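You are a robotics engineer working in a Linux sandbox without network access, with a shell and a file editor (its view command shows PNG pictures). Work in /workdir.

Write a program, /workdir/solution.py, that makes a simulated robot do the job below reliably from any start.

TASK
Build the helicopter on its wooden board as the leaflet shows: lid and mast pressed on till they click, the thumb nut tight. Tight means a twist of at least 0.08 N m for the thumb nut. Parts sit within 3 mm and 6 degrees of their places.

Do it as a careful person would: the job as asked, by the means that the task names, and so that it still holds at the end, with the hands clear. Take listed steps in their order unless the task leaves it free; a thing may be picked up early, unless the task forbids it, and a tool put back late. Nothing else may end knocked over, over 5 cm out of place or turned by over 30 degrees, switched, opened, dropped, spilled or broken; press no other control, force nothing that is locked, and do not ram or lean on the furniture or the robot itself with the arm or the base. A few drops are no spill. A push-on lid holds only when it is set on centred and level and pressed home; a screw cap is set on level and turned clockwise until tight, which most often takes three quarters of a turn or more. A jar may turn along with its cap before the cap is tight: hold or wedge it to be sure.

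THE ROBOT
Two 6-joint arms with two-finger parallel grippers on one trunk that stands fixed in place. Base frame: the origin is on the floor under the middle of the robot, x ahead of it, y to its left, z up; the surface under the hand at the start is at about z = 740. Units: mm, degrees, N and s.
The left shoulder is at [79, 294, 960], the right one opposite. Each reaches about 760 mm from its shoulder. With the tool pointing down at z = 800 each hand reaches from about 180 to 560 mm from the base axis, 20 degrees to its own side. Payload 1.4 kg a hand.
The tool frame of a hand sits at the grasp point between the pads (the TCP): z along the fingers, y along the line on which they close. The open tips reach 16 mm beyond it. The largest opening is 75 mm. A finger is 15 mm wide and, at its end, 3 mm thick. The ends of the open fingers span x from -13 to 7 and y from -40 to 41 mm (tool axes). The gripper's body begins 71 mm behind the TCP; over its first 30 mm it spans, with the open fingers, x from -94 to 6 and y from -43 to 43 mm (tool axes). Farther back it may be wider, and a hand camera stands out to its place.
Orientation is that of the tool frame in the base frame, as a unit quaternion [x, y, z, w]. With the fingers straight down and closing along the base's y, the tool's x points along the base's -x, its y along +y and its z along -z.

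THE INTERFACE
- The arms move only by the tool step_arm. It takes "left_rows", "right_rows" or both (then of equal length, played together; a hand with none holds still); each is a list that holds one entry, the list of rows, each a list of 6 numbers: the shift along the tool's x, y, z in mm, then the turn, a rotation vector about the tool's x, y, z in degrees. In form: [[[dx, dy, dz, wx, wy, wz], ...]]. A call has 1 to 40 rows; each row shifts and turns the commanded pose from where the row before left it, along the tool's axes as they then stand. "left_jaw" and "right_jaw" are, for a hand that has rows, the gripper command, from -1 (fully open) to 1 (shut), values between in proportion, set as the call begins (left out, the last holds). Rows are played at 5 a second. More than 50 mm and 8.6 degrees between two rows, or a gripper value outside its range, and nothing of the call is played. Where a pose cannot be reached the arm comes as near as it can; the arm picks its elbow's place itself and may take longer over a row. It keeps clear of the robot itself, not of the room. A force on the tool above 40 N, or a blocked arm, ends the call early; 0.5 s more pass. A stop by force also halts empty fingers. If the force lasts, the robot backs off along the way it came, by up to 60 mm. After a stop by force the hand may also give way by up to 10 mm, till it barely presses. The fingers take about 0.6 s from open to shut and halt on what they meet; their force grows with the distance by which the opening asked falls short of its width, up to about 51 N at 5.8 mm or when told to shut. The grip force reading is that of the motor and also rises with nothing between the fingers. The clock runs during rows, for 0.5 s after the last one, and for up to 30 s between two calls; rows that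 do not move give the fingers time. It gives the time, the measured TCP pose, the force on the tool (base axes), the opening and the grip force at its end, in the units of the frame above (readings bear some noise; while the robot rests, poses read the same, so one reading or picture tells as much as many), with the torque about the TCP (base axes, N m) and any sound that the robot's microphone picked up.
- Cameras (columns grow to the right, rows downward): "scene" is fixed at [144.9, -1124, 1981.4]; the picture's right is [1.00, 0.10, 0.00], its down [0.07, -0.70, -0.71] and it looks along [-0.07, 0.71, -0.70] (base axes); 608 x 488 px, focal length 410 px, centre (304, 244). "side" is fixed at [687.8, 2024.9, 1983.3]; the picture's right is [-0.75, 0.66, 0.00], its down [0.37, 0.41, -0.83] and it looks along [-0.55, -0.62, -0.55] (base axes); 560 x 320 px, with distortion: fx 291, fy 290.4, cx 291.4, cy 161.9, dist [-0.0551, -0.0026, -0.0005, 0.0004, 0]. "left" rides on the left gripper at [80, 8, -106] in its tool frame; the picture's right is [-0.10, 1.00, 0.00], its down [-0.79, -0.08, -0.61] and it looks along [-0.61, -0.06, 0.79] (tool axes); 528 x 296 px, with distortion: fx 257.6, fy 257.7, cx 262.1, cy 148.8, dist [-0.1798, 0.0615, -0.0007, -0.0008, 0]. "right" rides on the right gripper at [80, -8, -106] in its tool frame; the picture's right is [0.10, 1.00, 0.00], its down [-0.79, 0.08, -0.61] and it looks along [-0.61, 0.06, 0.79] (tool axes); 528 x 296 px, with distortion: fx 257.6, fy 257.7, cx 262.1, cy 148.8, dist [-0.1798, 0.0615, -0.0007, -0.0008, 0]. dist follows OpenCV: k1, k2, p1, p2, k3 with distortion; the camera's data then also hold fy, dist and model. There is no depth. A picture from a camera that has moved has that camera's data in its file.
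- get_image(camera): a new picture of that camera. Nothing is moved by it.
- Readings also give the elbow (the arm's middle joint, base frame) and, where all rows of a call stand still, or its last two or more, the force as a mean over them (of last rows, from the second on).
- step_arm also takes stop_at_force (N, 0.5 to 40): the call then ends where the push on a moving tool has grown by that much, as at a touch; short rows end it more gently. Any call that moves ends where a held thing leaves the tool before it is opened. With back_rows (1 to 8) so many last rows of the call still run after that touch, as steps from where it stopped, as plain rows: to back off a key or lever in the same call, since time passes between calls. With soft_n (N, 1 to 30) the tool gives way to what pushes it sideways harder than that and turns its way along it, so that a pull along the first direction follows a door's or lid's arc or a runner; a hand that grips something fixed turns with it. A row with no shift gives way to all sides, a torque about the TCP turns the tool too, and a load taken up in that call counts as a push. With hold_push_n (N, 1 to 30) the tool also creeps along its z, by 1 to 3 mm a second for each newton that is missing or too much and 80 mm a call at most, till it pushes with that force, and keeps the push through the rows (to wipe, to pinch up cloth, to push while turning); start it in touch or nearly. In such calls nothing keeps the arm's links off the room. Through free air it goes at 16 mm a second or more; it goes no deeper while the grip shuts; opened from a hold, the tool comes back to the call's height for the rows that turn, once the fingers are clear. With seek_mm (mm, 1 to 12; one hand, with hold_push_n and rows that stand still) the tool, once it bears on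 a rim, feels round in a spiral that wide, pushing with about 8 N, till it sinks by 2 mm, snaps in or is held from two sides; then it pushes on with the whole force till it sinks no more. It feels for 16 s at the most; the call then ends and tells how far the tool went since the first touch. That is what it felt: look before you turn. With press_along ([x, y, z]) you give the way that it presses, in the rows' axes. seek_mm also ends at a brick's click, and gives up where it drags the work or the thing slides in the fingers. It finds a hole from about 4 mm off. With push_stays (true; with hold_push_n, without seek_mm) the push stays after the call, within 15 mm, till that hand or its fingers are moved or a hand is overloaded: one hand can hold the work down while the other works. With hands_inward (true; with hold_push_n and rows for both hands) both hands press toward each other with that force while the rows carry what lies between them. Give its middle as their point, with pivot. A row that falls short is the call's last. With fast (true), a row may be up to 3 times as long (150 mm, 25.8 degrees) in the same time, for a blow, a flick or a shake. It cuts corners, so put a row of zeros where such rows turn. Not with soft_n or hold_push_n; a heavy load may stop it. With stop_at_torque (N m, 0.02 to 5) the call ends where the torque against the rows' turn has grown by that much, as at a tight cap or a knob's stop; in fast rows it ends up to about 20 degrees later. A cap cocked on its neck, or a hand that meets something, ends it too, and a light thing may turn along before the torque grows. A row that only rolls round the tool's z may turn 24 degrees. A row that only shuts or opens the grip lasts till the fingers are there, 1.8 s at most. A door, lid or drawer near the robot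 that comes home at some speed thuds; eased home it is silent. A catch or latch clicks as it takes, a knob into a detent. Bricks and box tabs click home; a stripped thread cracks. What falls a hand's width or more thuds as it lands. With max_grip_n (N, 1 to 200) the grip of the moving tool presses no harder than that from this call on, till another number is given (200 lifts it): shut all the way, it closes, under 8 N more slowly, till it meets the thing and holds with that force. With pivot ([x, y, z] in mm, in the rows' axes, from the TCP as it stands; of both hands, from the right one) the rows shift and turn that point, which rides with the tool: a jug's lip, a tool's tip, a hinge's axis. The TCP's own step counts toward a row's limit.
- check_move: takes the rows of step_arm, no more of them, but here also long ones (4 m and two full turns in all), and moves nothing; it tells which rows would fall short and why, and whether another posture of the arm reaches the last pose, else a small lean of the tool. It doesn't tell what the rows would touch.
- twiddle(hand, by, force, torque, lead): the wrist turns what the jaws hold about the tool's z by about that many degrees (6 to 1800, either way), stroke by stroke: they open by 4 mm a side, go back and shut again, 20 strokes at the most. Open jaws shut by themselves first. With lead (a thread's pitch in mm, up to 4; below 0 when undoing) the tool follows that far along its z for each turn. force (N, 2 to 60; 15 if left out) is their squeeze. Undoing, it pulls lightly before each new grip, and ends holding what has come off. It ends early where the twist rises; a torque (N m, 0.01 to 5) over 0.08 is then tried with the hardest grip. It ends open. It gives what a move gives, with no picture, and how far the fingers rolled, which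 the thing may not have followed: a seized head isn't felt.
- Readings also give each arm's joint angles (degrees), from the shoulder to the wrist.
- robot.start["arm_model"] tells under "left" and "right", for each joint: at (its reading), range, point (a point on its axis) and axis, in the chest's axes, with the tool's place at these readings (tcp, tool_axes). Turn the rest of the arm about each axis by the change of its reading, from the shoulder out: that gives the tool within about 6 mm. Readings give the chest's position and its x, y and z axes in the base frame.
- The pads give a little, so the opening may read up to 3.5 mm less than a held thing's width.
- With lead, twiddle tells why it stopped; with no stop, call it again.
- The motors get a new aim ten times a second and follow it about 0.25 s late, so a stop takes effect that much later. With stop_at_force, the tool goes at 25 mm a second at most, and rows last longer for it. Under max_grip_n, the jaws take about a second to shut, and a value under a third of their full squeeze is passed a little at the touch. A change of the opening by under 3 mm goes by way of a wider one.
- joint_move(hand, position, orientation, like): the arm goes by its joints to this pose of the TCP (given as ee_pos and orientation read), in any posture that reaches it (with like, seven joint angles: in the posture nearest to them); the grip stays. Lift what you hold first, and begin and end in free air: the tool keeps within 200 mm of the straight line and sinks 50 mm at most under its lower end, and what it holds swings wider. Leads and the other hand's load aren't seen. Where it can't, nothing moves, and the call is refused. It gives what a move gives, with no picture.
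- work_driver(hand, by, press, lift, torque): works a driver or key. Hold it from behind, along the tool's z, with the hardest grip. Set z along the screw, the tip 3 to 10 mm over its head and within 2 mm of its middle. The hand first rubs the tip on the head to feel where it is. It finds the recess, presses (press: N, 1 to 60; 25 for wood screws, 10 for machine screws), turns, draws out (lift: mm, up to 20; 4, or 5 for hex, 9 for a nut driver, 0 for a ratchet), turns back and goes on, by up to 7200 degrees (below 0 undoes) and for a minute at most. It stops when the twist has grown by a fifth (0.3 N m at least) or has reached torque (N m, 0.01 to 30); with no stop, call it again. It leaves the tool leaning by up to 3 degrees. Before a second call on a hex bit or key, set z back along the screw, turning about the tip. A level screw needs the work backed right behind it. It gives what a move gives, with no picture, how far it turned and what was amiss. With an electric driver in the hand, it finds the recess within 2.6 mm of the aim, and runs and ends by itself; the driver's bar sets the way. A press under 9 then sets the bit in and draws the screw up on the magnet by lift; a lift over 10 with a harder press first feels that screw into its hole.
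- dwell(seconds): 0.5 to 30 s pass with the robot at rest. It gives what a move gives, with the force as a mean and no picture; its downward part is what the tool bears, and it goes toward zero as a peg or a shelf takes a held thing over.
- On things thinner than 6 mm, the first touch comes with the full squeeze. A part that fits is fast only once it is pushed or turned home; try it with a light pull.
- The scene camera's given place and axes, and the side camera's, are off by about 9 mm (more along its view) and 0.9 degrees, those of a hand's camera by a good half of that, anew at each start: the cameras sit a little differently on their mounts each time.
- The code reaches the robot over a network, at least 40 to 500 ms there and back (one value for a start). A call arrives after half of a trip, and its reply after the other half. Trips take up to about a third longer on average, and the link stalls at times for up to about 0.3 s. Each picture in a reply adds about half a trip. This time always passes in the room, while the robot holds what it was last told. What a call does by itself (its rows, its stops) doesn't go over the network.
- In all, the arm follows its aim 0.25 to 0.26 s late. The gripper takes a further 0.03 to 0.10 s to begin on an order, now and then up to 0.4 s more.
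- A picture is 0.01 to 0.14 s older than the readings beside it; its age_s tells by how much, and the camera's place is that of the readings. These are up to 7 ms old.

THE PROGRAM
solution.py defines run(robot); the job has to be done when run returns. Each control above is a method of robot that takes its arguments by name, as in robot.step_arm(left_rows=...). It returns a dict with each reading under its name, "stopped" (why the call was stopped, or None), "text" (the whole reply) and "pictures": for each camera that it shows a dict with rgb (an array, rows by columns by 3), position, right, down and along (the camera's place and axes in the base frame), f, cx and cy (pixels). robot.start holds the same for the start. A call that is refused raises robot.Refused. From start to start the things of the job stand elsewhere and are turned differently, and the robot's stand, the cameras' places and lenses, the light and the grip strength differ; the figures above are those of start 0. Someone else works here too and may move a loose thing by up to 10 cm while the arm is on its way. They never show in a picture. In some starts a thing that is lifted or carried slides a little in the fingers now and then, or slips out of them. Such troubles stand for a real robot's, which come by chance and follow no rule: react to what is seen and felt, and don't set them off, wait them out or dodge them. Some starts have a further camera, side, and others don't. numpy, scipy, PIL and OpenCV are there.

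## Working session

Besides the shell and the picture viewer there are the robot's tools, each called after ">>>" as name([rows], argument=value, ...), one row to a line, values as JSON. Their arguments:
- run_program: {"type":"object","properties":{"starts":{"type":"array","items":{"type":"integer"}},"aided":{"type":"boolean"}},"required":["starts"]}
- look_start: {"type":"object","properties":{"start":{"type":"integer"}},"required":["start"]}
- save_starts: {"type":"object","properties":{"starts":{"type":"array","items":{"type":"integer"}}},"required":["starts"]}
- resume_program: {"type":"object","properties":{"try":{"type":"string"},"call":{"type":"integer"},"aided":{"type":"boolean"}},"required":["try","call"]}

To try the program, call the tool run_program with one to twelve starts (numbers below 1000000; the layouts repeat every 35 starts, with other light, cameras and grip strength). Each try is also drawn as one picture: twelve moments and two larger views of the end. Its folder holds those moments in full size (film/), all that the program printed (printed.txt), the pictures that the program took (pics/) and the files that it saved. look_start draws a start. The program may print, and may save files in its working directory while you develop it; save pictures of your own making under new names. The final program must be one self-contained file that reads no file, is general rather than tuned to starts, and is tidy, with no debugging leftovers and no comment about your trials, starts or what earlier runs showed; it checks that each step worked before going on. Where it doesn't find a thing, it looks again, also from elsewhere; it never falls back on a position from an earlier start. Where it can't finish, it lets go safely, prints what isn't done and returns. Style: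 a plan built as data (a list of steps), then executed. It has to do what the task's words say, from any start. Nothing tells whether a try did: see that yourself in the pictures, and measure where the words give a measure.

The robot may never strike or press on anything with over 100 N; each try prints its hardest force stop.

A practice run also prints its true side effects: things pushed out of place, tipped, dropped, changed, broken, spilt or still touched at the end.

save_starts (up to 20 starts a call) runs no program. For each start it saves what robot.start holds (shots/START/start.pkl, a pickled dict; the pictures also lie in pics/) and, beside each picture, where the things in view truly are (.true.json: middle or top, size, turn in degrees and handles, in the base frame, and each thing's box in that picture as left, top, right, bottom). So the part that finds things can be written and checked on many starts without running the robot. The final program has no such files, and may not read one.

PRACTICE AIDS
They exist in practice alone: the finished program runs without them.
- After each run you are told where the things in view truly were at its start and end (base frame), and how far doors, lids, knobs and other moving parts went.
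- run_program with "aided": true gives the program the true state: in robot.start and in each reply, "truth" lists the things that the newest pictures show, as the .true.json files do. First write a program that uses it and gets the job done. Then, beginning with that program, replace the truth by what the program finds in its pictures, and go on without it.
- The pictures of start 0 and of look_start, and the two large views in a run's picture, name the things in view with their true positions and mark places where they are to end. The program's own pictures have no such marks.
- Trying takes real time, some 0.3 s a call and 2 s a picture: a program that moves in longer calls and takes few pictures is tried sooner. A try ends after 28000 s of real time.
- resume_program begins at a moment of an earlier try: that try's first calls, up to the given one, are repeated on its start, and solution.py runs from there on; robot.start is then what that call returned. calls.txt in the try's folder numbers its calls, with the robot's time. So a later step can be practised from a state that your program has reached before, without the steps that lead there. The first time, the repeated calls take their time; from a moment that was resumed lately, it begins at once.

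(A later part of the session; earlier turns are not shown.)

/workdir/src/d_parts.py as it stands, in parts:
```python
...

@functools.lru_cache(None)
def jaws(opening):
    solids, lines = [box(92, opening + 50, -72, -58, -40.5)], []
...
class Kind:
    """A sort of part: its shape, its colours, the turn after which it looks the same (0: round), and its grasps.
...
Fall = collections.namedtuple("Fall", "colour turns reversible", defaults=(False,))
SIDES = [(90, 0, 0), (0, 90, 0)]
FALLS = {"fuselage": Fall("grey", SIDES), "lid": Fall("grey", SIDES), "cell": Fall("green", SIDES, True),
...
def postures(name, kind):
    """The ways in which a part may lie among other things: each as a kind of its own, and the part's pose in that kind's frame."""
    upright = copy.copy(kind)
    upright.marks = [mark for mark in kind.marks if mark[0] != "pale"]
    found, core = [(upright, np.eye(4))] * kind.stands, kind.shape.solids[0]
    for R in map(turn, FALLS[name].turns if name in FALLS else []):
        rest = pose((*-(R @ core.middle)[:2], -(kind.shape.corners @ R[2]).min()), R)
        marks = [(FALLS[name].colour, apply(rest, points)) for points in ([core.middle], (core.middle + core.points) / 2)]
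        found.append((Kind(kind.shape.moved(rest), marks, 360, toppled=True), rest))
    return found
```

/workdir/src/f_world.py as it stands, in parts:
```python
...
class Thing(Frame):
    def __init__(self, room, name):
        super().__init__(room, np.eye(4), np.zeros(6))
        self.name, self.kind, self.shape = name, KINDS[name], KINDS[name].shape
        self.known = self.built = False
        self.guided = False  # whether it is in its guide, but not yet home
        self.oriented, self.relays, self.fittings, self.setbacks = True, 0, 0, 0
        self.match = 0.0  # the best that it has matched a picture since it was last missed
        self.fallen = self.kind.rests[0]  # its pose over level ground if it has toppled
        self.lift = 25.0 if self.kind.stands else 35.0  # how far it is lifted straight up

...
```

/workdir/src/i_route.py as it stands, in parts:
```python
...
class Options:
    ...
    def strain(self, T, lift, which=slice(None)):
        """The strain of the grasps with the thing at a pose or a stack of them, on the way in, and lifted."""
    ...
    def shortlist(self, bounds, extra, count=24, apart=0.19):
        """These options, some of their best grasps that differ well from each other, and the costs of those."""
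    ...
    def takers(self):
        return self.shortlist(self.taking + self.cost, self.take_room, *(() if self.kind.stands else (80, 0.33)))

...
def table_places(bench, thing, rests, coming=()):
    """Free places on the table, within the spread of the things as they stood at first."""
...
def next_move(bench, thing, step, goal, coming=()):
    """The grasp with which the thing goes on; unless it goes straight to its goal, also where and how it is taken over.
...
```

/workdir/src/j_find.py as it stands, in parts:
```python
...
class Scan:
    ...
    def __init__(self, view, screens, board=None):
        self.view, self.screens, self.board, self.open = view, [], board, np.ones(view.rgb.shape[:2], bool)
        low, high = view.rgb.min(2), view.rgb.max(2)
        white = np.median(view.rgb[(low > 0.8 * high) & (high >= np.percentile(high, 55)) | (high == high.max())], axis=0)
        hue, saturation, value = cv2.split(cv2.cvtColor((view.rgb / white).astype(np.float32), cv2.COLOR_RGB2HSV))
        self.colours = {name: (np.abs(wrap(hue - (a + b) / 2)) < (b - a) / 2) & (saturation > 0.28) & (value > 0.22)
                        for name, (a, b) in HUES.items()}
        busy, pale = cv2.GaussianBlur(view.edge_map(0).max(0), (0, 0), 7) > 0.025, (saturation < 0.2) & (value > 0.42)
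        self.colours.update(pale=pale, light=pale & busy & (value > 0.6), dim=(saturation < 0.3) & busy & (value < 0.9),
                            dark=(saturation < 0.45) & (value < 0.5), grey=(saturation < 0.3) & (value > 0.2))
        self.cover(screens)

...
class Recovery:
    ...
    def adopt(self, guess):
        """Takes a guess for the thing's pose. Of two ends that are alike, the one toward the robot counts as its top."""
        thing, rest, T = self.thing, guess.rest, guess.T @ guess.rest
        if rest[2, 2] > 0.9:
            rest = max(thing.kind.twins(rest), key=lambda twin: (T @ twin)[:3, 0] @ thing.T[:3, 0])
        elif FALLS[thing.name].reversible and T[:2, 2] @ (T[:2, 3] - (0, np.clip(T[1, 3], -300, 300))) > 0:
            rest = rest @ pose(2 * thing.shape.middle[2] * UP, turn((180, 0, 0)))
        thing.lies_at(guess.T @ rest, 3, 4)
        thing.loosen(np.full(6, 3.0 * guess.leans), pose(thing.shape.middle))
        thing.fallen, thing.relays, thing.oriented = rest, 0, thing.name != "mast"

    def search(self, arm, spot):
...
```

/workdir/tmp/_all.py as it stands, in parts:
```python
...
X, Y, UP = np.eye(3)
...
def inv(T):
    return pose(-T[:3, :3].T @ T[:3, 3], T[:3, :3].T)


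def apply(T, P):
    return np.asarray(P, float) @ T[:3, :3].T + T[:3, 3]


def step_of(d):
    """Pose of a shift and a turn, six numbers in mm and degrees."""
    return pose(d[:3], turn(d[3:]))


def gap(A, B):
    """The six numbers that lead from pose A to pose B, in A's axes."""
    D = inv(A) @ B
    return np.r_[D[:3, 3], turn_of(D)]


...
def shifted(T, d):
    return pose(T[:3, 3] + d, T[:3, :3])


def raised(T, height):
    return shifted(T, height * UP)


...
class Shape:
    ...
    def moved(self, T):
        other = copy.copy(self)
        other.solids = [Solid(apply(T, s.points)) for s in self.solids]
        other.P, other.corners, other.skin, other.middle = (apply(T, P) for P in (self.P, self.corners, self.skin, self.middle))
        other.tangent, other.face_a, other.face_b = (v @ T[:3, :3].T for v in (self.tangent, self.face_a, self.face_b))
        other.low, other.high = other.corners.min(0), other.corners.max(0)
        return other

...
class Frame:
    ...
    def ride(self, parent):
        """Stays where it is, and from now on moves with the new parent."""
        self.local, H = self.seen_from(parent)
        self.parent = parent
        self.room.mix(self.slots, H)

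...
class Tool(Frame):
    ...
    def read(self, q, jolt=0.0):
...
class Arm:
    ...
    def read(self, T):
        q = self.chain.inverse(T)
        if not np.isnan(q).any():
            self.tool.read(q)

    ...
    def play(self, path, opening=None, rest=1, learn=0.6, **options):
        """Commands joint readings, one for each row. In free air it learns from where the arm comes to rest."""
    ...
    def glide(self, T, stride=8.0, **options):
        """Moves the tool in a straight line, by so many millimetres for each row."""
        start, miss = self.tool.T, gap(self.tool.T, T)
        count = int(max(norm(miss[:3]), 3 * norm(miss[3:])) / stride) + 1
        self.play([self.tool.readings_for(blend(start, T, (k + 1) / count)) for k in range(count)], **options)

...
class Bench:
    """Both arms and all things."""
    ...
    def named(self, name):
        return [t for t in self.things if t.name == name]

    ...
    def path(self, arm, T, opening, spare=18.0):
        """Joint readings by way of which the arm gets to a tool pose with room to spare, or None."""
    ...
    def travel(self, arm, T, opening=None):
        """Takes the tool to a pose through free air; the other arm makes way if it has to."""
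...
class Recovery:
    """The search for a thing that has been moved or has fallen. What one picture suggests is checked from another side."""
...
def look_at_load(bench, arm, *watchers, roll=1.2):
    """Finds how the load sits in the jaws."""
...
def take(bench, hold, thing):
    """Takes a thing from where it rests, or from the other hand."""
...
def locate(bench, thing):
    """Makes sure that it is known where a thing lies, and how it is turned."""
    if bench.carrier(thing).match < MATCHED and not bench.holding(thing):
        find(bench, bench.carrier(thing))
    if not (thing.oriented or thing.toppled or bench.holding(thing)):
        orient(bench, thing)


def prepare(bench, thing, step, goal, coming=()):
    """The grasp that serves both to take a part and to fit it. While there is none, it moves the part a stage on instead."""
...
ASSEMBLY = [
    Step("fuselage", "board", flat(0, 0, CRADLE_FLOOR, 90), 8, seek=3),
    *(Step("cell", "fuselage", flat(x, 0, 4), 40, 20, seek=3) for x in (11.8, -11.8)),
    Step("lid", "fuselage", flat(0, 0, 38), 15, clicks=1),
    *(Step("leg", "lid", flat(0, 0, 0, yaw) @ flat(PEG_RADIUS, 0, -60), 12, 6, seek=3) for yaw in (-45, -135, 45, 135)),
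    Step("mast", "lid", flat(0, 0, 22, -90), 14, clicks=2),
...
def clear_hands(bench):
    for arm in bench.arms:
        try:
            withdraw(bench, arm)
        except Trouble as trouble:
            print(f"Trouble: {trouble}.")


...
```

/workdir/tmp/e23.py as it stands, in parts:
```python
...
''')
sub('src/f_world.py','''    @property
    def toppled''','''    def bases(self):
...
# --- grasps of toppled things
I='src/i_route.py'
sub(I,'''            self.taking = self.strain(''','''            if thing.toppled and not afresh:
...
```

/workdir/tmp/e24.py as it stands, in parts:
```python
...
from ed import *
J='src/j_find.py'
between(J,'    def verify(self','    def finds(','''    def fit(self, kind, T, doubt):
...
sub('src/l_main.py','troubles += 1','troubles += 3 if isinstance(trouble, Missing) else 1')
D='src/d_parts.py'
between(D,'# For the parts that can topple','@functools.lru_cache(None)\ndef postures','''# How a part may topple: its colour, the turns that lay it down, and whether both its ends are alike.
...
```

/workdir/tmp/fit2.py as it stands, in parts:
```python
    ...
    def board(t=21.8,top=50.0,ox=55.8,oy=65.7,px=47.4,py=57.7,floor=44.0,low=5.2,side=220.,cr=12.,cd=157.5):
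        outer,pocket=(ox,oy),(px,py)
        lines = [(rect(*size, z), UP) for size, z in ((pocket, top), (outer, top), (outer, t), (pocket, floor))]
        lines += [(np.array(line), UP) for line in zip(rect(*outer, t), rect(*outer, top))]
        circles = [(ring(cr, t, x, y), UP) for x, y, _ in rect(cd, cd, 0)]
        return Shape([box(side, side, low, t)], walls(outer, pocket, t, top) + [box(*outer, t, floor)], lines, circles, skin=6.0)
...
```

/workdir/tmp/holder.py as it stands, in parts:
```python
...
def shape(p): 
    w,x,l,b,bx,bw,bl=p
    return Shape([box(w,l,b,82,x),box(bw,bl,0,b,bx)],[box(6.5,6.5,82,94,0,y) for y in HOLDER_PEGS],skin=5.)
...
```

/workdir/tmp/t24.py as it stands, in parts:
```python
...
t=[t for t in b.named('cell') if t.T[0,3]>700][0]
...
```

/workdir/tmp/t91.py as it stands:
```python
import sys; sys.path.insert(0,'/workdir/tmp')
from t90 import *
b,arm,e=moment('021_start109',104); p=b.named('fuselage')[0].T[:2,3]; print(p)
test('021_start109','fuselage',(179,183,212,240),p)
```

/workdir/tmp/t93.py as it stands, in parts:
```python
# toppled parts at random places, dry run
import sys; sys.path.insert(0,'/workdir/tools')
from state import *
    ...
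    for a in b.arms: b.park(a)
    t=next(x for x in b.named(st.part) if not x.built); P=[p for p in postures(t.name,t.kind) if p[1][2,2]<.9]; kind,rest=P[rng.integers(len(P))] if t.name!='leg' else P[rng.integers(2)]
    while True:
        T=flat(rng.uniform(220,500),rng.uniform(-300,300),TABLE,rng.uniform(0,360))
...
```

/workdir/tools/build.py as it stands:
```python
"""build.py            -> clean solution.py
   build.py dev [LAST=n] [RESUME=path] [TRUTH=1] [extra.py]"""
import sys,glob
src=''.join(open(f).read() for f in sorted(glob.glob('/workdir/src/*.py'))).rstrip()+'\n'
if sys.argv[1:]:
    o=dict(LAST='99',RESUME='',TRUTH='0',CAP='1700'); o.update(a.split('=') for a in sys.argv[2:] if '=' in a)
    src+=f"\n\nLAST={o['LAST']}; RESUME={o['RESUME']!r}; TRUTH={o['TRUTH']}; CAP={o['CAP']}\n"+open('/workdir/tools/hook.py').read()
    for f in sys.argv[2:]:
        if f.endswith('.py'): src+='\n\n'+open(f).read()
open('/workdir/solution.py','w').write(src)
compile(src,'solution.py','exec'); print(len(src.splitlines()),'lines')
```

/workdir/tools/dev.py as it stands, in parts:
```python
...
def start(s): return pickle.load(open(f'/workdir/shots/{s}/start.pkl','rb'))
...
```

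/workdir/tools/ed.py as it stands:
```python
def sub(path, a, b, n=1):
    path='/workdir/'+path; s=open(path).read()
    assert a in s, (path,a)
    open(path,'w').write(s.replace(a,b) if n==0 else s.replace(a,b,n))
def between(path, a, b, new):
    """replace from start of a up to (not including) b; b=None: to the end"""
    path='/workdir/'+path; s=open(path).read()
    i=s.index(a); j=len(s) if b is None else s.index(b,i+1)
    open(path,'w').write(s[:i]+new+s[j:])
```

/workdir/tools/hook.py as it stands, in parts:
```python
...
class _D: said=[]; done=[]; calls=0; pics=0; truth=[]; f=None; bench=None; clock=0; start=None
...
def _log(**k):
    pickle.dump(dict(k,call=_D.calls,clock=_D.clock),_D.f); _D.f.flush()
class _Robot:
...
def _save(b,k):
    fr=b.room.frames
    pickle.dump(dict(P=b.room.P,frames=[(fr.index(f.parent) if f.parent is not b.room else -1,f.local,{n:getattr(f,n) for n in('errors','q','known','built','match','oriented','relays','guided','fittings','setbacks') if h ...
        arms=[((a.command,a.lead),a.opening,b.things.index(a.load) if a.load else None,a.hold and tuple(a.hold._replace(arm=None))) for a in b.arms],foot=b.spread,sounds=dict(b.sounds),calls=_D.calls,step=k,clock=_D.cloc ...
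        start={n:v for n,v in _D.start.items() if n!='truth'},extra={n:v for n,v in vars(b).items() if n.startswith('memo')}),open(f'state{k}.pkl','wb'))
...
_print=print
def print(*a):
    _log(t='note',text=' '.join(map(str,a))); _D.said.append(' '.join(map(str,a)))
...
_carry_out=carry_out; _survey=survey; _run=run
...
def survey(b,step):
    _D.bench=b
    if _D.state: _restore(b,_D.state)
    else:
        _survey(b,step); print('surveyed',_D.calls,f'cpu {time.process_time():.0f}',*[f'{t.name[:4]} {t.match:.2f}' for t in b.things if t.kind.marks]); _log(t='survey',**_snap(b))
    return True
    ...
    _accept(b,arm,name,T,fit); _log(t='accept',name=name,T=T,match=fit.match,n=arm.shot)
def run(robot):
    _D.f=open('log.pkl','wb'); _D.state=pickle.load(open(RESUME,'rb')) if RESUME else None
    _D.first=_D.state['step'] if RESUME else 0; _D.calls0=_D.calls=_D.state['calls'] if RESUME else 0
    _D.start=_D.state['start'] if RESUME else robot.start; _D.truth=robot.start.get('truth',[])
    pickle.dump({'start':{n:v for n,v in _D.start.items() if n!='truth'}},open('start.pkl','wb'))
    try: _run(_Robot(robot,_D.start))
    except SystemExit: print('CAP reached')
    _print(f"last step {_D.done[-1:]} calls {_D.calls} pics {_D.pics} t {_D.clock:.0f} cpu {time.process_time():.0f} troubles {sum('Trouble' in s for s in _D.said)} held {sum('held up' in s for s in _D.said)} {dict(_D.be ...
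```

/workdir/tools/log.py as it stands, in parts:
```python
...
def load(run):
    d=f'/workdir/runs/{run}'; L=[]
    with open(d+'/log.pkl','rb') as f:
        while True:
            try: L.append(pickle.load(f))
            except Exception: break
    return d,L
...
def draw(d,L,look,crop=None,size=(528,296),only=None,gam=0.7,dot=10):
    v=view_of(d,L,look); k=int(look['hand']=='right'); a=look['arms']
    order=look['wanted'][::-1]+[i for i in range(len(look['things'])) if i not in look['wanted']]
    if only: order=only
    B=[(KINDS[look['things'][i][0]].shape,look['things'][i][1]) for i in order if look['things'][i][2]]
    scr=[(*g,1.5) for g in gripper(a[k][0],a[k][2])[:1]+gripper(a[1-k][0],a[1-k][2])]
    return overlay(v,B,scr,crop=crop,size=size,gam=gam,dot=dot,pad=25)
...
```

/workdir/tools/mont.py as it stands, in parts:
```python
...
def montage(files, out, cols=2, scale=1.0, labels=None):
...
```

```bash
cd /workdir && export OMP_NUM_THREADS=1 OPENBLAS_NUM_THREADS=1 && python - <<'E'
import sys; sys.path.insert(0,'/workdir/tools')
from ed import *
D='src/d_parts.py'; J='src/j_find.py'
sub(J,', grey=(saturation < 0.3) & (value > 0.2))',')')
between(D,'SIDES = [','@functools.lru_cache(None)\ndef postures','''SIDES, OVER = [(90, 0, 0), (0, 90, 0)], [(180, 0, 0)]
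FALLS = {"fuselage": Fall("pale", SIDES + OVER), "lid": Fall("pale", SIDES + OVER), "cell": Fall("green", SIDES, True),
         "leg": Fall("dark", [(90, 0, 0), (-90, 0, 0), (0, -45, 0)]), "mast": Fall("dark", [(0, 103.4, 0), (0, 40, 0)]),
         "spacer": Fall("yellow", SIDES[:1], True), "nut": Fall("pale", SIDES[:1], True)}


''')
between(D,'        marks = [(FALLS','    return found','''        points, middle = apply(rest, core.points), apply(rest, [core.middle])
        upper = (points[points[:, 2] >= middle[0, 2]] + points[:, 2].max() * UP) / 2
        found.append((Kind(kind.shape.moved(rest), [(FALLS[name].colour, upper.mean(0)[None]), (FALLS[name].colour, upper)], 360, toppled=True), rest))
''')
sub(J,'''        thing.fallen, thing.relays, thing.oriented = rest, 0, thing.name != "mast"
''','''        thing.fallen = rest if rest[2, 2] > -0.9 else postures(thing.name, thing.kind)[1][1]
        thing.relays, thing.oriented = 0, thing.name != "mast"
''')
sub('src/f_world.py','# its pose over level ground if it has toppled','# how it lies on its side, if it has toppled')
sub('tmp/t93.py',"if t.name!='leg' else P[rng.integers(2)]","if t.name!='leg' else P[rng.integers(2)]\n    if os.environ.get('OVER'): kind,rest=P[-1]")
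E
(OVER=1 python tmp/t93.py 3 4 0 3 > tmp/a.out 2>&1 &); python tmp/t90.py | tail -12 | cut -c1-200; python tmp/t91.py | cut -c1-220; sleep 45; cut -c1-200 tmp/a.out | grep -v "^$"
```

```text
021_start129 145 left [ 180.  286. 1043.] 0s ['0.80 up0.0/1 [361. 269. 740.] -97', '0.80 up0.0/1 [361. 269. 740.] 79', '0.65 up1.0/0 [355. 269. 740.] 77', '0.50 up1.0/0 [370. 266. 740.] 77']
021_start129 148 right [331.  92. 843.] 0s ['0.79 up0.0/1 [364. 269. 740.] 79', '0.79 up0.0/1 [364. 269. 740.] -97', '0.60 up0.0/0 [364. 272. 740.] -16', '0.55 up0.0/0 [364. 272. 740.] 160']
021_start129 150 right [335. 114. 825.] 0s ['0.71 up0.0/1 [364. 269. 740.] 79', '0.71 up0.0/1 [364. 269. 740.] -97', '0.55 up0.0/0 [364. 308. 740.] -8', '0.55 up0.0/0 [376. 305. 740.] 168']
  both 1s ['0.79 up0.0/1 [363. 269. 740.] 80 t0', '0.79 up0.0/1L [363. 269. 739.] -100 t0']
  both 1s ['0.71 up0.0/1 [363. 269. 740.] 80 t0', '0.72 up0.0/1L [363. 269. 739.] -100 t0']
  both 1s ['0.74 up0.0/1 [363. 270. 740.] 80 t0', '0.73 up0.0/1 [363. 270. 740.] -98 t0', '0.74 up0.0/1L [363. 270. 739.] 81 t0', '0.66 up0.0/0L [365. 275. 750.] -13 t7', '0.55 up0.0/0 [364. 309. 740.
021_start114 341 left [307. 227. 992.] 0s ['0.59 up0.0/1 [415. -40. 740.] 51', '0.36 up0.0/-1 [420. -25. 740.] -124', '0.36 up0.7/0 [400.  85. 740.] -73', '0.35 up0.7/0 [420. -25. 740.] -172']
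021_start114 343 left [145.  66. 993.] 1s ['0.67 up0.0/1 [415. -40. 740.] 48', '0.47 up0.7/0 [405. -45. 740.] 94', '0.45 up0.7/0 [410. -30. 740.] 103', '0.31 up0.0/-1 [420. -40. 740.] -130']
021_start114 345 left [437. 336. 994.] 0s ['0.58 up0.0/1 [415. -40. 740.] 51']
  both 1s ['0.60 up0.0/1 [417. -40. 740.] 53 t0', '0.62 up0.0/1L [418. -41. 738.] 53 t2', '0.33 up0.0/-1 [414. -31. 740.] -126 t0', '0.34 up0.0/-1L [424. -41. 733.] -127 t14', '0.34 up0.0/-1L [416. -3
  both 1s ['0.58 up0.0/1 [417. -41. 740.] 53 t0', '0.58 up0.0/1L [417. -42. 738.] 53 t1', '0.38 up0.0/-1 [420. -23. 740.] -126 t0', '0.36 up0.0/-1L [419. -32. 741.] -119 t19', '0.34 up0.7/0L [425. -34
  both 1s ['0.59 up0.0/1 [417. -41. 740.] 53 t0', '0.60 up0.0/1L [417. -41. 739.] 53 t1', '0.35 up0.0/-1L [419. -40. 739.] -127 t10']
[375.11 161.28]
021_start109 179 right [ 214. -109.  993.] 3s ['0.55 up1.0/0 [432. 140. 740.] 122', '0.30 up-1.0/0 [411. 101. 740.] -92']
021_start109 183 right [ 220. -338.  992.] 4s ['0.59 up-1.0/0 [249. 200. 740.] 92', '0.49 up0.0/0 [249. 251. 740.] 0', '0.49 up1.0/0 [252. 227. 740.] 90', '0.49 up0.0/1 [243.  74. 740.] 88']
021_start109 212 right [217. -52. 994.] 2s ['0.55 up1.0/0 [432. 140. 740.] 116', '0.30 up0.0/0 [381. 104. 740.] 38']
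021_start109 240 left [214.  85. 993.] 5s ['0.42 up1.0/0 [432. 140. 740.] 122', '0.36 up0.0/1 [396. 125. 740.] 115']
  both 1s []
  both 0s ['0.55 up1.0/0 [434. 141. 740.] 118 t0']
  both 0s ['0.45 up1.0/0 [434. 140. 740.] 119 t0']
  both 0s []
  both 1s []
  both 0s ['0.45 up1.0/0 [435. 140. 740.] 119 t0', '0.32 up0.0/1 [396. 127. 740.] 118 t0']
132 fuselage at [265. 141. 740.] top·out 0.0 room 20: R9.9t48>relay L4.6t54>relay L0.2t16 5s
123 fuselage at [427. 274. 740.] top·out 0.0 room 24: FAIL no grasp of the fuselage is within reach 1s
117 fuselage at [303. 145. 740.] top·out -0.0 room 80: FAIL no grasp of the fuselage is within reach 1s
126 fuselage at [ 392. -182.  740.] top·out 0.0 room 11: FAIL no grasp of the fuselage is within reach 2s
106 lid at [278. 211. 740.] top·out 0.0 room 69: FAIL no grasp of the lid is within reach 3s
124 lid at [ 323. -249.  740.] top·out 0.0 room 26: R10.1t36>relay L2.1t46 3s
132 lid at [358. 210. 740.] top·out 0.0 room 30: R9.9t48>relay R8.8t6>relay[13s] L7.3t50>relay R0.9t8 24s
124 lid at [385. 102. 740.] top·out -0.0 room 19: L9.7t48>relay L2.1t46 5s
{'fuselage': '1/4', 'lid': '3/4'}
```

```bash
cd /workdir && export OMP_NUM_THREADS=1 OPENBLAS_NUM_THREADS=1 && python - <<'E'
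import sys; sys.path.insert(0,'/workdir/tools')
from ed import *
sub('src/i_route.py','''        return self.shortlist(self.taking + self.cost, self.take_room, *(() if self.kind.stands else (80, 0.33)))''','''        count = 24 if self.kind.stands and not self.thing.toppled else 80
        return self.shortlist(self.taking + self.cost, self.take_room, count, 0.19 if self.kind.stands else 0.33)''')
s=open('/workdir/tools/hook.py').read()
s=s.replace("'fittings','setbacks')","'fittings','setbacks','fallen')")
s=s.replace("def run(robot):","""_weigh=Recovery.weigh
def _weigh2(s,g,a,c):
    w=_weigh(s,g,a,c); _log(t='weigh',name=s.thing.name,single=g.match,match=w.match,T=w.T,up=w.rest[2,2],leans=w.leans); return w
Recovery.weigh=_weigh2
_adopt=Recovery.adopt
def _adopt2(s,g):
    _adopt(s,g); print(f"Found: {s.thing.name} {g.match:.2f} up {g.rest[2,2]:.1f} {'leans' if g.leans else ''} at {g.T[:3,3].round()}")
Recovery.adopt=_adopt2
def run(robot):""")
open('/workdir/tools/hook.py','w').write(s)
E
cat > tmp/xdrop.py <<'E'
def _goal(b,name):
    poses={'board':b.board.T}
    for s in ASSEMBLY:
        poses[s.part]=poses[s.base]@s.at
        if s.part==name: return s,poses[name]
def _drop(b,name,rng):
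    step,goal=_goal(b,name); thing=b.named(name)[0]; locate(b,thing)
    hold,_,_=next_move(b,thing,step,goal); take(b,hold,thing); arm=hold.arm
    P=table_places(b,thing,thing.kind.rests); P=P[(P[:,0,3]>280)&(P[:,0,3]<480)&(np.abs(P[:,1,3])<330)]
    for T in rng.permutation(P)[:400]:
        T=raised(T,rng.uniform(70,130))@step_of(np.r_[0,0,0,rng.normal(0,14,3)])@inv(thing.local)
        if np.isfinite(arm.strain(T)) and b.path(arm,T,arm.opening): break
    b.travel(arm,T); arm.load=None; thing.ride(b.room); thing.known,thing.match=False,0.
    arm.glide(shifted(T,np.r_[rng.normal(0,12,2),12]),8,opening=hold.width+20,learn=0); arm.play([],rest=5)
    print('dropped',name,apply(thing.T,thing.shape.middle).round(),'call',_D.calls)
    def again(b,step):
        locate(b,thing); hold=prepare(b,thing,step,goal)
        if hold is None: return False
        if hold.arm.load is not thing: take(b,hold,thing)
        print('has',name,'seen',look_at_load(b,hold.arm),f'match {thing.match:.2f} off',gap(inv(hold.grasp),thing.local).round(1),'call',_D.calls); return True
    _carry_out(b,again,step); clear_hands(b)
def run(robot):
    _D.f=open('log.pkl','wb'); _D.state=None; _D.calls0=_D.calls=0; _D.start=robot.start; _D.truth=robot.start.get('truth',[])
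    pickle.dump({'start':{n:v for n,v in _D.start.items() if n!='truth'}},open('start.pkl','wb'))
    b=Bench(_Robot(robot,_D.start)); survey(b,None); _save(b,0)
    k=int(os.getcwd()[-1]) if os.getcwd()[-1].isdigit() else 0
    k=int(abs(b.board.T[1,3]))//7; rng=np.random.default_rng(k)
    for name in (['leg','cell','spacer','mast','nut'],['leg','cell','lid','mast','spacer'],['leg','fuselage','cell','nut','red rotor'])[k%3]:
        try: _drop(b,name,rng)
        except Trouble as e: print('FAILED',name,e); clear_hands(b)
        except SystemExit: break
    _print('\n'.join(s[:110] for s in _D.said[1:])); _print('calls',_D.calls,'cpu',time.process_time())
E
python tools/build.py dev CAP=600 tmp/xdrop.py
```

```text
2650 lines
```

>>> run_program(starts=[106,117,123,126], aided=true)

```text
start 106: the program ran to its end; ended at 910 s after 321 calls; force stops 0; side effects: none; picture: runs/023_start106/film.png
truly, at the start (base frame, mm): fuselage middle [261.0, 255.0, 762.0], turned 176.0 degrees; flight cell middle [610.0, 15.0, 765.0], turned 66.0 degrees; flight cell middle [287.0, 84.0, 765.0], turned 86.0 degrees; landing leg middle [402.0, 201.0, 789.0], turned -155.0 degrees; landing leg middle [418.0, 166.0, 789.0], turned -155.0 degrees; landing leg middle [434.0, 132.0, 789.0], turned -155.0 degrees; landing leg middle [450.0, 97.0, 789.0], turned -155.0 degrees; red rotor middle [515.0, -352.0, 748.0], turned -85.0 degrees; blue rotor middle [591.0, -370.0, 748.0], turned -86.0 degrees; mast spacer middle [218.0, -215.0, 748.0], turned -36.0 degrees; solar panel middle [300.0, -515.0, 748.0], turned -17.0 degrees; fuselage lid middle [418.0, 312.0, 757.0], turned 174.0 degrees; rotor mast middle [386.0, -249.0, 802.0], turned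 57.0 degrees; thumb nut middle [454.0, -372.0, 747.0], turned -178.0 degrees; build board middle [415.0, -70.0, 765.0], turned -90.0 degrees; leg holder middle [470.0, 170.0, 787.0], turned -65.0 degrees
truly, at the end (base frame, mm): fuselage middle [261.0, 255.0, 762.0], turned 176.0 degrees; flight cell middle [259.0, -269.0, 765.0], turned -162.0 degrees; flight cell middle [287.0, 84.0, 765.0], turned 86.0 degrees; landing leg middle [326.0, -359.0, 748.0], turned -122.0 degrees; landing leg middle [419.0, 164.0, 789.0], turned -151.0 degrees; landing leg middle [434.0, 132.0, 789.0], turned -155.0 degrees; landing leg middle [450.0, 98.0, 789.0], turned -155.0 degrees; red rotor middle [515.0, -352.0, 748.0], turned -85.0 degrees; mast spacer middle [435.0, -550.0, 748.0], turned 104.0 degrees; blue rotor middle [591.0, -370.0, 748.0], turned -86.0 degrees; mast spacer middle [218.0, -215.0, 748.0], turned -36.0 degrees; solar panel middle [300.0, -515.0, 748.0], turned -17.0 degrees; fuselage lid middle [418.0, 312.0, 757.0], turned 174.0 degrees; rotor mast middle [236.0, 149.0, 802.0], turned -101.0 degrees; thumb nut middle [350.0, -271.0, 747.0], turned -98.0 degrees; leg holder middle [471.0, 170.0, 787.0], turned -65.0 degrees
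dropped leg [ 304. -351.  829.] call 55
Found: leg 0.59 up 0.0  at [ 399. -340.  740.]
Trouble: no grasp of the leg is within reach.
Trouble: no grasp of the leg is within reach.
Trouble: no grasp of the leg is within reach.
Trouble: no grasp of the leg is within reach.
Trouble: no grasp of the leg is within reach.
Trouble: no grasp of the leg is within reach.
Trouble: no grasp of the leg is within reach.
dropped cell [360. 226. 842.] call 72
Trouble: the cell is nowhere to be seen.
Found: cell 0.72 up 0.0  at [377. 177. 740.]
has cell seen True match 0.81 off [-0.1  0.7  2.   1.3  0.1  0.3] call 167
dropped spacer [ 331. -304.  878.] call 189
Found: spacer 0.78 up 1.0  at [ 307. -291.  740.]
has spacer seen True match 0.83 off [ 0.  -0.2 -0.9 -0.8 -1.7  0. ] call 203
dropped mast [326. 167. 873.] call 228
Found: mast 0.40 up -0.2  at [318. 227. 740.]
has mast seen True match 0.66 off [ 1.2  1.   1.   0.1  0.3 -0.2] call 265
dropped nut [ 457. -305.  848.] call 287
Found: nut 0.65 up 1.0  at [ 448. -316.  740.]
has nut seen True match 0.75 off [-0.9  0.4  0.4  0.2  1.   0.1] call 311
calls 321 cpu 176.874192534

start 117: the program crashed; ended at 209 s after 106 calls; force stops 0; side effects: hk leg0 is still touched; picture: runs/023_start117/film.png
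truly, at the start (base frame, mm): fuselage middle [337.0, 1.0, 762.0], turned -17.0 degrees; flight cell middle [755.0, 33.0, 765.0], turned 98.0 degrees; flight cell middle [680.0, 152.0, 765.0], turned -110.0 degrees; landing leg middle [488.0, 137.0, 789.0], turned -157.0 degrees; landing leg middle [503.0, 102.0, 789.0], turned -157.0 degrees; landing leg middle [518.0, 68.0, 789.0], turned -157.0 degrees; landing leg middle [533.0, 33.0, 789.0], turned -157.0 degrees; red rotor middle [638.0, -491.0, 748.0], turned -90.0 degrees; mast spacer middle [388.0, -576.0, 748.0], turned -129.0 degrees; blue rotor middle [522.0, -522.0, 748.0], turned -89.0 degrees; mast spacer middle [340.0, -275.0, 748.0], turned 42.0 degrees; solar panel middle [402.0, -409.0, 748.0], turned 96.0 degrees; fuselage lid middle [586.0, 275.0, 757.0], turned -40.0 degrees; rotor mast middle [330.0, -200.0, 802.0], turned -154.0 degrees; thumb nut middle [692.0, -377.0, 747.0], turned -86.0 degrees; build board middle [515.0, -170.0, 765.0], turned -90.0 degrees
truly, at the end (base frame, mm): fuselage middle [337.0, 1.0, 762.0], turned -17.0 degrees; flight cell middle [755.0, 33.0, 765.0], turned 98.0 degrees; flight cell middle [680.0, 152.0, 765.0], turned -110.0 degrees; landing leg middle [270.0, -2.0, 918.0], turned 110.0 degrees; landing leg middle [504.0, 103.0, 789.0], turned -157.0 degrees; landing leg middle [518.0, 68.0, 789.0], turned -157.0 degrees; landing leg middle [533.0, 33.0, 789.0], turned -157.0 degrees; red rotor middle [638.0, -491.0, 748.0], turned -90.0 degrees; mast spacer middle [388.0, -576.0, 748.0], turned -129.0 degrees; blue rotor middle [522.0, -522.0, 748.0], turned -89.0 degrees; mast spacer middle [340.0, -275.0, 748.0], turned 42.0 degrees; solar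 panel middle [402.0, -409.0, 748.0], turned 96.0 degrees; fuselage lid middle [586.0, 275.0, 757.0], turned -40.0 degrees; rotor mast middle [330.0, -200.0, 802.0], turned -154.0 degrees; thumb nut middle [692.0, -377.0, 747.0], turned -86.0 degrees; build board middle [515.0, -170.0, 765.0], turned -90.0 degrees
Traceback (most recent call last):
  File "solution.py", line 2647, in run
    try: _drop(b,name,rng)
         ~~~~~^^^^^^^^^^^^
  File "solution.py", line 2626, in _drop
    hold,_,_=next_move(b,thing,step,goal); take(b,hold,thing); arm=hold.arm
                                           ~~~~^^^^^^^^^^^^^^
  File "solution.py", line 2021, in take
    arm, giver, on_peg = hold.arm, bench.holding(thing), thing.parent is bench.holder
                         ^^^^^^^^
AttributeError: 'NoneType' object has no attribute 'arm'

start 123: the program ran to its end; ended at 1087 s after 416 calls; force stops 0; side effects: hk leg0 on the floor; picture: runs/023_start123/film.png
truly, at the start (base frame, mm): fuselage middle [317.0, 132.0, 762.0], turned -79.0 degrees; flight cell middle [369.0, 237.0, 765.0], turned -161.0 degrees; flight cell middle [395.0, 103.0, 765.0], turned 42.0 degrees; landing leg middle [546.0, 196.0, 789.0], turned 143.0 degrees; landing leg middle [523.0, 166.0, 789.0], turned 143.0 degrees; landing leg middle [500.0, 135.0, 789.0], turned 143.0 degrees; landing leg middle [477.0, 105.0, 789.0], turned 143.0 degrees; red rotor middle [698.0, -432.0, 748.0], turned 98.0 degrees; mast spacer middle [280.0, -1.0, 748.0], turned 71.0 degrees; blue rotor middle [586.0, -416.0, 748.0], turned -78.0 degrees; mast spacer middle [285.0, -313.0, 748.0], turned 143.0 degrees; solar panel middle [410.0, -427.0, 748.0], turned 174.0 degrees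; fuselage lid middle [301.0, 300.0, 757.0], turned 162.0 degrees; rotor mast middle [266.0, -183.0, 802.0], turned -148.0 degrees; thumb nut middle [499.0, -371.0, 747.0], turned 69.0 degrees; build board middle [465.0, -120.0, 765.0], turned -90.0 degrees
truly, at the end (base frame, mm): 
dropped leg [279. 238. 856.] call 52
Trouble: the leg is nowhere to be seen.
Trouble: the leg is nowhere to be seen.
Trouble: the leg is nowhere to be seen.
dropped cell [ 398. -279.  885.] call 272
Found: cell 0.73 up 0.0  at [ 408. -297.  740.]
has cell seen True match 0.77 off [ 1.2 -0.1 -0.5 -0.3 -0.   0.2] call 286
FAILED lid the lid is not where it was
dropped mast [ 304. -215.  900.] call 314
Found: mast 0.48 up -0.2  at [ 298. -284.  740.]
has mast seen True match 0.64 off [ 0.3 -0.9  0.1 -0.9 -0.3  0. ] call 369
dropped spacer [ 458. -305.  838.] call 392
Found: spacer 0.71 up 1.0  at [ 456. -302.  740.]
has spacer seen True match 0.68 off [ 1.2 -0.  -0.2 -0.5 -2.7  0. ] call 406
calls 416 cpu 262.535041034

start 126: the program ran to its end; ended at 585 s after 224 calls; force stops 0; side effects: none; picture: runs/023_start126/film.png
truly, at the start (base frame, mm): fuselage middle [283.0, 388.0, 762.0], turned 97.0 degrees; flight cell middle [331.0, 176.0, 765.0], turned 85.0 degrees; flight cell middle [305.0, 230.0, 765.0], turned 140.0 degrees; landing leg middle [479.0, 352.0, 789.0], turned 150.0 degrees; landing leg middle [460.0, 319.0, 789.0], turned 150.0 degrees; landing leg middle [441.0, 286.0, 789.0], turned 150.0 degrees; landing leg middle [422.0, 253.0, 789.0], turned 150.0 degrees; red rotor middle [519.0, -362.0, 748.0], turned -88.0 degrees; mast spacer middle [214.0, -170.0, 748.0], turned -43.0 degrees; blue rotor middle [443.0, -332.0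, 748.0], turned -87.0 degrees; mast spacer middle [230.0, 53.0, 748.0], turned 153.0 degrees; solar panel middle [328.0, -262.0, 748.0], turned 132.0 degrees; fuselage lid middle [254.0, 150.0, 757.0], turned -54.0 degrees; rotor mast middle [231.0, -65.0, 802.0], turned -124.0 degrees; thumb nut middle [668.0, -361.0, 747.0], turned 48.0 degrees; build board middle [415.0, -20.0, 765.0], turned -90.0 degrees
truly, at the end (base frame, mm): fuselage middle [283.0, 388.0, 762.0], turned 97.0 degrees; flight cell middle [472.0, 139.0, 765.0], turned -21.0 degrees; flight cell middle [305.0, 231.0, 765.0], turned 140.0 degrees; landing leg middle [335.0, -33.0, 777.0], turned -144.0 degrees; landing leg middle [460.0, 319.0, 789.0], turned 150.0 degrees; landing leg middle [441.0, 286.0, 789.0], turned 150.0 degrees; landing leg middle [422.0, 253.0, 789.0], turned 150.0 degrees; red rotor middle [519.0, -362.0, 748.0], turned -88.0 degrees; mast spacer middle [214.0, -170.0, 748.0], turned -43.0 degrees; blue rotor middle [443.0, -332.0, 748.0], turned -87.0 degrees; mast spacer middle [421.0, 170.0, 750.0], turned -86.0 degrees; solar panel middle [328.0, -262.0, 748.0], turned 132.0 degrees; fuselage lid middle [387.0, 202.0, 757.0], turned -97.0 degrees; rotor mast middle [231.0, -65.0, 802.0], turned -124.0 degrees; thumb nut middle [668.0, -361.0, 747.0], turned 48.0 degrees; leg holder middle [493.0, 278.0, 787.0], turned -120.0 degrees
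dropped leg [309. 310. 872.] call 52
Found: leg 0.65 up 0.0  at [280. 213. 740.]
The leg has slid in the jaws.
has leg seen True match 0.85 off [-0.4  0.1  0.1  0.1  0.2 -0. ] call 79
Trouble: there is no place to lay the leg down.
dropped cell [401. 158. 872.] call 92
Found: cell 0.65 up 0.0  at [396.  57. 760.]
Trouble: the right arm finds no free way.
The cell has slid in the jaws.
has cell seen True match 0.75 off [-1.  -0.2  0.6 -0.2 -0.2 -0.2] call 130
Trouble: there is no place to lay the leg down.
FAILED lid the lid has slipped out of the jaws
FAILED mast the right arm finds no free way
dropped spacer [409. 189. 830.] call 167
Found: spacer 0.54 up 0.0  at [394. 177. 740.]
Trouble: the right arm is held back by 16 mm.
Trouble: the left arm is held back by 13 mm.
Trouble: the spacer is not where it was.
Trouble: the right arm is held back by 24 mm.
Trouble: the spacer is not where it was.
Found: spacer 0.47 up 0.0  at [404. 181. 740.]
Trouble: the spacer is not where it was.
Found: spacer 0.43 up 0.0  at [419. 180. 740.]
Trouble: the spacer is not where it was.
calls 224 cpu 125.553883492
```

```bash
cd /workdir && export OMP_NUM_THREADS=1 OPENBLAS_NUM_THREADS=1 && cat > tmp/v1.py <<'E'
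import sys; sys.path.insert(0,'/workdir/tools')
from log import *
def pics(items,cols=3,out='/workdir/tmp/m.png'):
    ims=[];lab=[]
    for run,c in items:
        d,L=load(run); e=min((e for e in L if e['t']=='look'),key=lambda e:abs(e['call']-c)); ims.append(draw(d,L,e,dot=6)); lab.append(f"{run[-3:]} {e['call']} {e['hand']}")
    montage(ims,out,cols,1,lab)
def weighs(run,a,b):
    d,L=load(run)
    for c,g in itertools.groupby((e for e in L if e['t']=='weigh' and a<=e['call']<=b),key=lambda e:e['call']):
        g=sorted(g,key=lambda e:-e['match']-.1*e['single']); print(c,[f"{e['single']:.2f}>{e['match']:.2f} up{e['up']:.1f}{'L'*e['leans']} {e['T'][:3,3].round()}" for e in g[:3]])
if __name__=='__main__':
    pics([(f'{sys.argv[1]}_start{x.split(":")[0]}',int(x.split(':')[1])) for x in sys.argv[2:]])
E
python - <<'E'
import sys; sys.path.insert(0,'/workdir/tmp')
from v1 import *
for s,a,b in ((106,55,140),(123,52,80)):
    d,L=load(f'023_start{s}'); print([(e['call'],e['hand'][0]) for e in L if e['t']=='look' and a<=e['call']<=b]); weighs(f'023_start{s}',a,b)
E
python tools/log.py 023_start126 160 224 cfn | cut -c1-170 | head -70; python tmp/v1.py 023 106:57 106:60 106:75 106:78 123:54 123:57
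```

```text
[(57, 'r'), (59, 'r'), (62, 'r'), (64, 'r'), (69, 'r'), (75, 'l'), (77, 'l'), (79, 'l'), (81, 'l'), (83, 'l'), (85, 'l'), (87, 'l'), (89, 'l'), (91, 'l'), (93, 'l'), (95, 'l'), (97, 'l'), (100, 'r'), (103, 'l'), (106, 'r'), (109, 'l'), (112, 'r'), (114, 'r'), (116, 'r'), (118, 'r'), (120, 'r'), (122, 'r'), (124, 'r'), (127, 'l'), (129, 'l'), (131, 'l'), (133, 'l'), (135, 'l'), (137, 'l'), (139, 'l')]
59 ['0.60>0.65 up0.0L [ 398. -339.  740.]', '0.57>0.64 up0.0L [ 398. -339.  740.]', '0.39>0.64 up0.0L [ 398. -339.  740.]']
77 ['0.75>0.00 up0.0 [380. 177. 740.]', '0.75>0.00 up0.0L [380. 177. 741.]', '0.74>0.00 up0.0 [380. 177. 740.]']
81 ['0.76>0.00 up0.0 [380. 177. 740.]', '0.76>0.00 up0.0L [380. 177. 741.]', '0.76>0.00 up0.0 [380. 177. 740.]']
131 ['0.70>0.00 up0.0 [378. 176. 740.]', '0.70>0.00 up0.0L [378. 176. 740.]', '0.68>0.00 up0.0 [378. 176. 740.]']
135 ['0.77>0.73 up0.0L [377. 176. 741.]', '0.75>0.73 up0.0L [377. 176. 741.]', '0.77>0.72 up0.0 [377. 177. 740.]']
[(54, 'l'), (56, 'l'), (58, 'l'), (60, 'l'), (62, 'l'), (64, 'l'), (66, 'l'), (68, 'l'), (70, 'l'), (72, 'l'), (74, 'l'), (76, 'l'), (78, 'l'), (80, 'l')]
56 ['0.32>0.00 up0.7 [235. 218. 740.]', '0.32>0.00 up0.7L [235. 217. 737.]', '0.31>0.00 up0.0 [220. 212. 740.]']
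62 ['0.32>0.00 up0.0 [222. 351. 740.]', '0.32>0.00 up0.0L [222. 350. 734.]']
64 ['0.31>0.00 up0.7 [230. 276. 740.]', '0.31>0.00 up0.7L [233. 276. 742.]', '0.31>0.00 up0.7 [225. 303. 740.]']
74 ['0.31>0.00 up0.7 [269. 564. 740.]', '0.31>0.00 up0.7L [270. 569. 736.]']
78 ['0.33>0.00 up0.0 [442. 564. 740.]', '0.33>0.00 up0.0L [451. 562. 710.]', '0.32>0.00 up0.0 [415. 560. 740.]']
80 ['0.44>0.00 up0.7 [580. 552. 740.]', '0.44>0.00 up0.7L [583. 576. 734.]', '0.43>0.00 up0.7 [571. 552. 740.]']
160 l 3 p 221.7 52.1 767.5 lag 0.1 2.1 -2.4 0.6d F -2 2 1 w 33.5  
161 l 2 p 222.2 49.7 762.9 lag 0.8 2.0 -2.1 0.5d F 0 0 1 w 33.5  
162 l 4 p 223.1 49.5 762.6 lag 1.7 1.8 -2.4 0.3d F -1 2 3 w 18.3  
163 l 7 p 224.2 50.0 786.4 lag 1.3 1.9 -3.1 0.5d F 1 -1 -2 w 18.3  
164   l spacer11 True m0.51 n68 s2 step -0.1 -1.1 -0.8 0.7 0.0 -0.0 sig 0.9 1.3 1.2 1.5 0.9 1.0
165 l 36 p 411.9 174.4 839.1 lag -0.3 0.2 -1.0 0.3d F 1 0 1 w 18.3  
166 l 4 p 410.4 195.3 849.7 lag 0.2 0.2 -1.8 0.4d F 2 -1 0 w 40.2  
167 l 5 p 410.3 195.3 849.7 lag 0.1 0.2 -1.8 0.4d F 3 -0 -1 w 40.2  
167 ## dropped spacer [409. 189. 830.] call 167
168 l 11 p 301.0 209.3 909.9 lag -0.2 2.0 -1.4 0.6d F 3 -1 0 w 74.9  
170 l 16 p 404.3 281.5 909.2 lag 1.4 1.3 -1.1 0.8d F -3 -0 -1 w 74.9  
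171 ## Found: spacer 0.54 up 0.0  at [394. 177. 740.]
171 ## plan spacer right cost 1.3 drop 0 tilt 50 pad [ 0. -2. 11.] relay None cpu 0
172 l 21 p 299.3 443.4 1000.3 lag 0.4 0.9 -2.0 0.7d F 1 1 1 w 74.9  
173 r 33 p 355.1 155.1 802.9 lag -0.2 -3.1 3.6 0.3d F -0 -2 0 w 33.9  
174   r leg17 False m0.29 n195 s0 step 0.4 -0.0 -0.4 0.0 -0.1 -0.0 sig 0.9 1.0 0.9 0.4 0.3 0.5
174   r leg14 False m0.29 n161 s1 step -0.1 0.1 -0.3 0.0 0.0 0.3 sig 1.2 1.2 0.9 0.6 0.6 0.6
174   r spacer11 True m0.38 n102 s2 step 1.1 -0.2 0.1 -0.3 -2.0 -0.0 sig 1.1 0.9 0.9 1.0 2.1 1.1
175 r 5 p 377.3 169.1 783.2 lag 2.2 -0.0 3.7 1.2d F -2 -2 1 w 33.9  
176   r leg17 False m0.27 n182 s3 step 0.3 -0.2 -1.5 0.0 -0.2 0.0 sig 0.9 1.0 0.9 0.4 0.3 0.5
176   r leg14 False m0.23 n148 s2 step 0.3 -0.6 0.7 0.2 0.2 0.2 sig 1.2 1.2 0.9 0.6 0.6 0.6
176   r spacer11 True m0.42 n61 s0 step -0.3 0.2 -0.1 -0.2 -0.0 -0.0 sig 0.9 0.8 0.9 0.9 1.3 1.1
177 r 3 p 385.2 173.8 776.4 lag 3.2 1.8 6.1 1.8d F -1 -4 5 w 33.9  
178 r 2 p 389.0 178.6 774.3 lag 5.0 5.1 9.4 2.6d F -2 -2 5 w 33.9  
179 r 2 p 388.6 178.7 774.1 lag 6.4 7.7 11.9 3.3d F 1 2 4 w 33.9  
179 ## Trouble: the right arm is held back by 16 mm.
179 ## plan spacer left cost 1.8 drop 0 tilt 50 pad [ 0. -2. 10.] relay None cpu 0
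180 r 31 p 270.8 -459.1 1000.6 lag -0.9 -0.8 -1.4 0.7d F 1 -0 0 w 33.9  
181 l 18 p 356.0 141.8 779.4 lag -0.8 1.6 -2.5 0.4d F -1 2 1 w 34.3  
182   l spacer11 True m0.41 n98 s0 step -0.0 -0.0 0.1 -0.3 -0.4 0.0 sig 0.8 0.8 0.9 0.8 0.9 1.1
183 l 5 p 379.9 153.6 768.7 lag 4.7 3.8 1.8 1.7d F -1 0 5 w 34.3  
184   l spacer11 True m0.34 n96 s1 step 0.2 0.2 0.1 -0.7 -0.3 0.0 sig 0.8 0.8 0.9 0.8 0.8 1.1
185 l 3 p 391.7 155.9 763.7 lag 11.2 1.1 7.2 3.8d F -2 -0 9 w 34.3  
185 ## Trouble: the left arm is held back by 13 mm.
185 ## plan spacer left cost 2.9 drop 0 tilt 27 pad [ 0. -2. 10.] relay None cpu 0
186 l 12 p 371.8 151.3 796.6 lag 0.4 2.9 -2.2 0.7d F -1 0 -1 w 34.3  
187 l 4 p 371.9 151.2 796.7 lag 0.1 -0.1 0.1 0.0d F 0 -1 -2 w 34.3  
188   l spacer11 True m0.32 n109 s2 step 1.0 0.7 0.4 -0.1 -0.3 0.0 sig 0.8 0.8 0.9 0.7 0.8 1.1
189 l 5 p 381.3 154.8 777.9 lag -1.3 -1.3 2.7 0.4d F -3 1 6 w 34.3  
190   l spacer11 False m0.30 n109 s1 step 0.5 0.3 -0.3 0.4 -0.3 0.0 sig 0.8 0.8 0.8 0.6 0.7 1.1
191 l 5 p 369.6 146.9 802.4 lag -0.5 -1.0 -0.2 0.8d F 1 1 -1 w 34.3  
191 ## Trouble: the spacer is not where it was.
192 l 18 p 343.4 266.4 910.0 lag 0.4 -0.7 0.6 0.3d F -0 -2 -1 w 74.5  
193 ## plan spacer right cost 2.9 drop 0 tilt 31 pad [ 0. -2. 10.] relay None cpu 0
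194 l 17 p 301.8 442.6 1002.5 lag 3.3 -0.2 -0.3 0.8d F -1 -1 -2 w 74.5  
195 r 40 p 498.8 77.4 938.6 lag 129.7 -86.0 131.4 16.2d F -2 -1 1 w 33.9  
196 r 8 p 367.0 163.2 813.8 lag -2.1 -0.2 6.6 0.7d F 0 -0 2 w 33.9  
197   r leg14 False m0.12 n152 s8 step -1.3 -0.6 -1.6 0.3 -0.2 0.2 sig 1.2 1.2 0.9 0.6 0.6 0.6
197   r spacer11 True m0.37 n109 s1 step 0.6 0.5 0.2 0.1 -0.1 0.0 sig 0.8 0.8 0.8 0.6 0.7 1.1
198 r 6 p 381.3 175.3 787.9 lag -0.7 3.6 8.8 1.0d F -2 -4 4 w 33.9  
199   r leg14 False m0.11 n164 s2 step -0.6 1.1 -0.4 0.1 -0.1 -0.3 sig 1.2 1.2 0.9 0.6 0.6 0.6
199   r spacer11 True m0.31 n86 s1 step 0.4 0.3 0.0 0.2 -0.6 -0.0 sig 0.8 0.8 0.8 0.6 0.7 1.1
200 r 4 p 392.3 185.3 785.6 lag 4.1 13.5 19.2 3.9d F -3 -4 11 w 33.9  
200 ## Trouble: the right arm is held back by 24 mm.
200 ## plan spacer left cost 3.1 drop 0 tilt 31 pad [ 0. -2. 10.] relay None cpu 0
201 r 29 p 272.5 -459.6 1001.9 lag 0.6 -0.7 1.6 0.1d F 2 -1 1 w 33.9  
202 l 33 p 364.5 150.7 791.8 lag -1.7 -1.1 0.7 0.7d F 1 1 1 w 34.3  
203   l spacer11 False m0.04 n72 s0 step 0.2 -0.0 -0.3 0.0 -0.0 -0.0 sig 0.8 0.8 0.8 0.6 0.6 1.1
204 l 2 p 364.8 149.8 791.3 lag -1.0 -0.9 -0.0 0.5d F -1 2 1 w 34.3  
204 ## Trouble: the spacer is not where it was.
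205 l 20 p 400.5 282.4 910.5 lag 0.3 -0.0 1.0 0.8d F -2 -0 -0 w 74.5  
206   l spacer11 False m0.12 n61 s4 step 0.6 1.1 -0.9 0.0 -0.1 -0.0 sig 0.8 0.9 0.8 0.6 0.6 1.1
207 l 19 p 288.8 178.5 912.2 lag -0.7 -0.4 1.8 0.7d F 2 -0 0 w 74.5  
208   l spacer11 False m0.17 n65 s2 step -0.4 -0.8 -0.7 -0.1 0.0 -0.0 sig 0.8 0.8 0.8 0.6 0.6 1.1
208 ## Found: spacer 0.47 up 0.0  at [404. 181. 740.]
208 ## plan spacer left cost 4.9 drop 0 tilt 42 pad [ 0.  2. 11.] relay None cpu 0
209 l 10 p 369.2 146.8 789.9 lag -1.0 -2.2 0.1 0.9d F 0 -0 1 w 34.3  
210   l spacer11 True m0.40 n104 s2 step 0.1 -0.3 -0.1 0.2 2.5 -0.0 sig 1.1 0.9 1.0 1.0 2.3 1.1
211 l 5 p 392.8 156.9 774.3 lag 5.3 -0.3 5.4 1.7d F -2 -2 9 w 34.3  
212   l spacer11 False m0.29 n104 s6 step 0.9 1.5 -0.1 0.1 1.4 -0.0 sig 0.9 0.9 1.0 0.9 1.4 1.1
```

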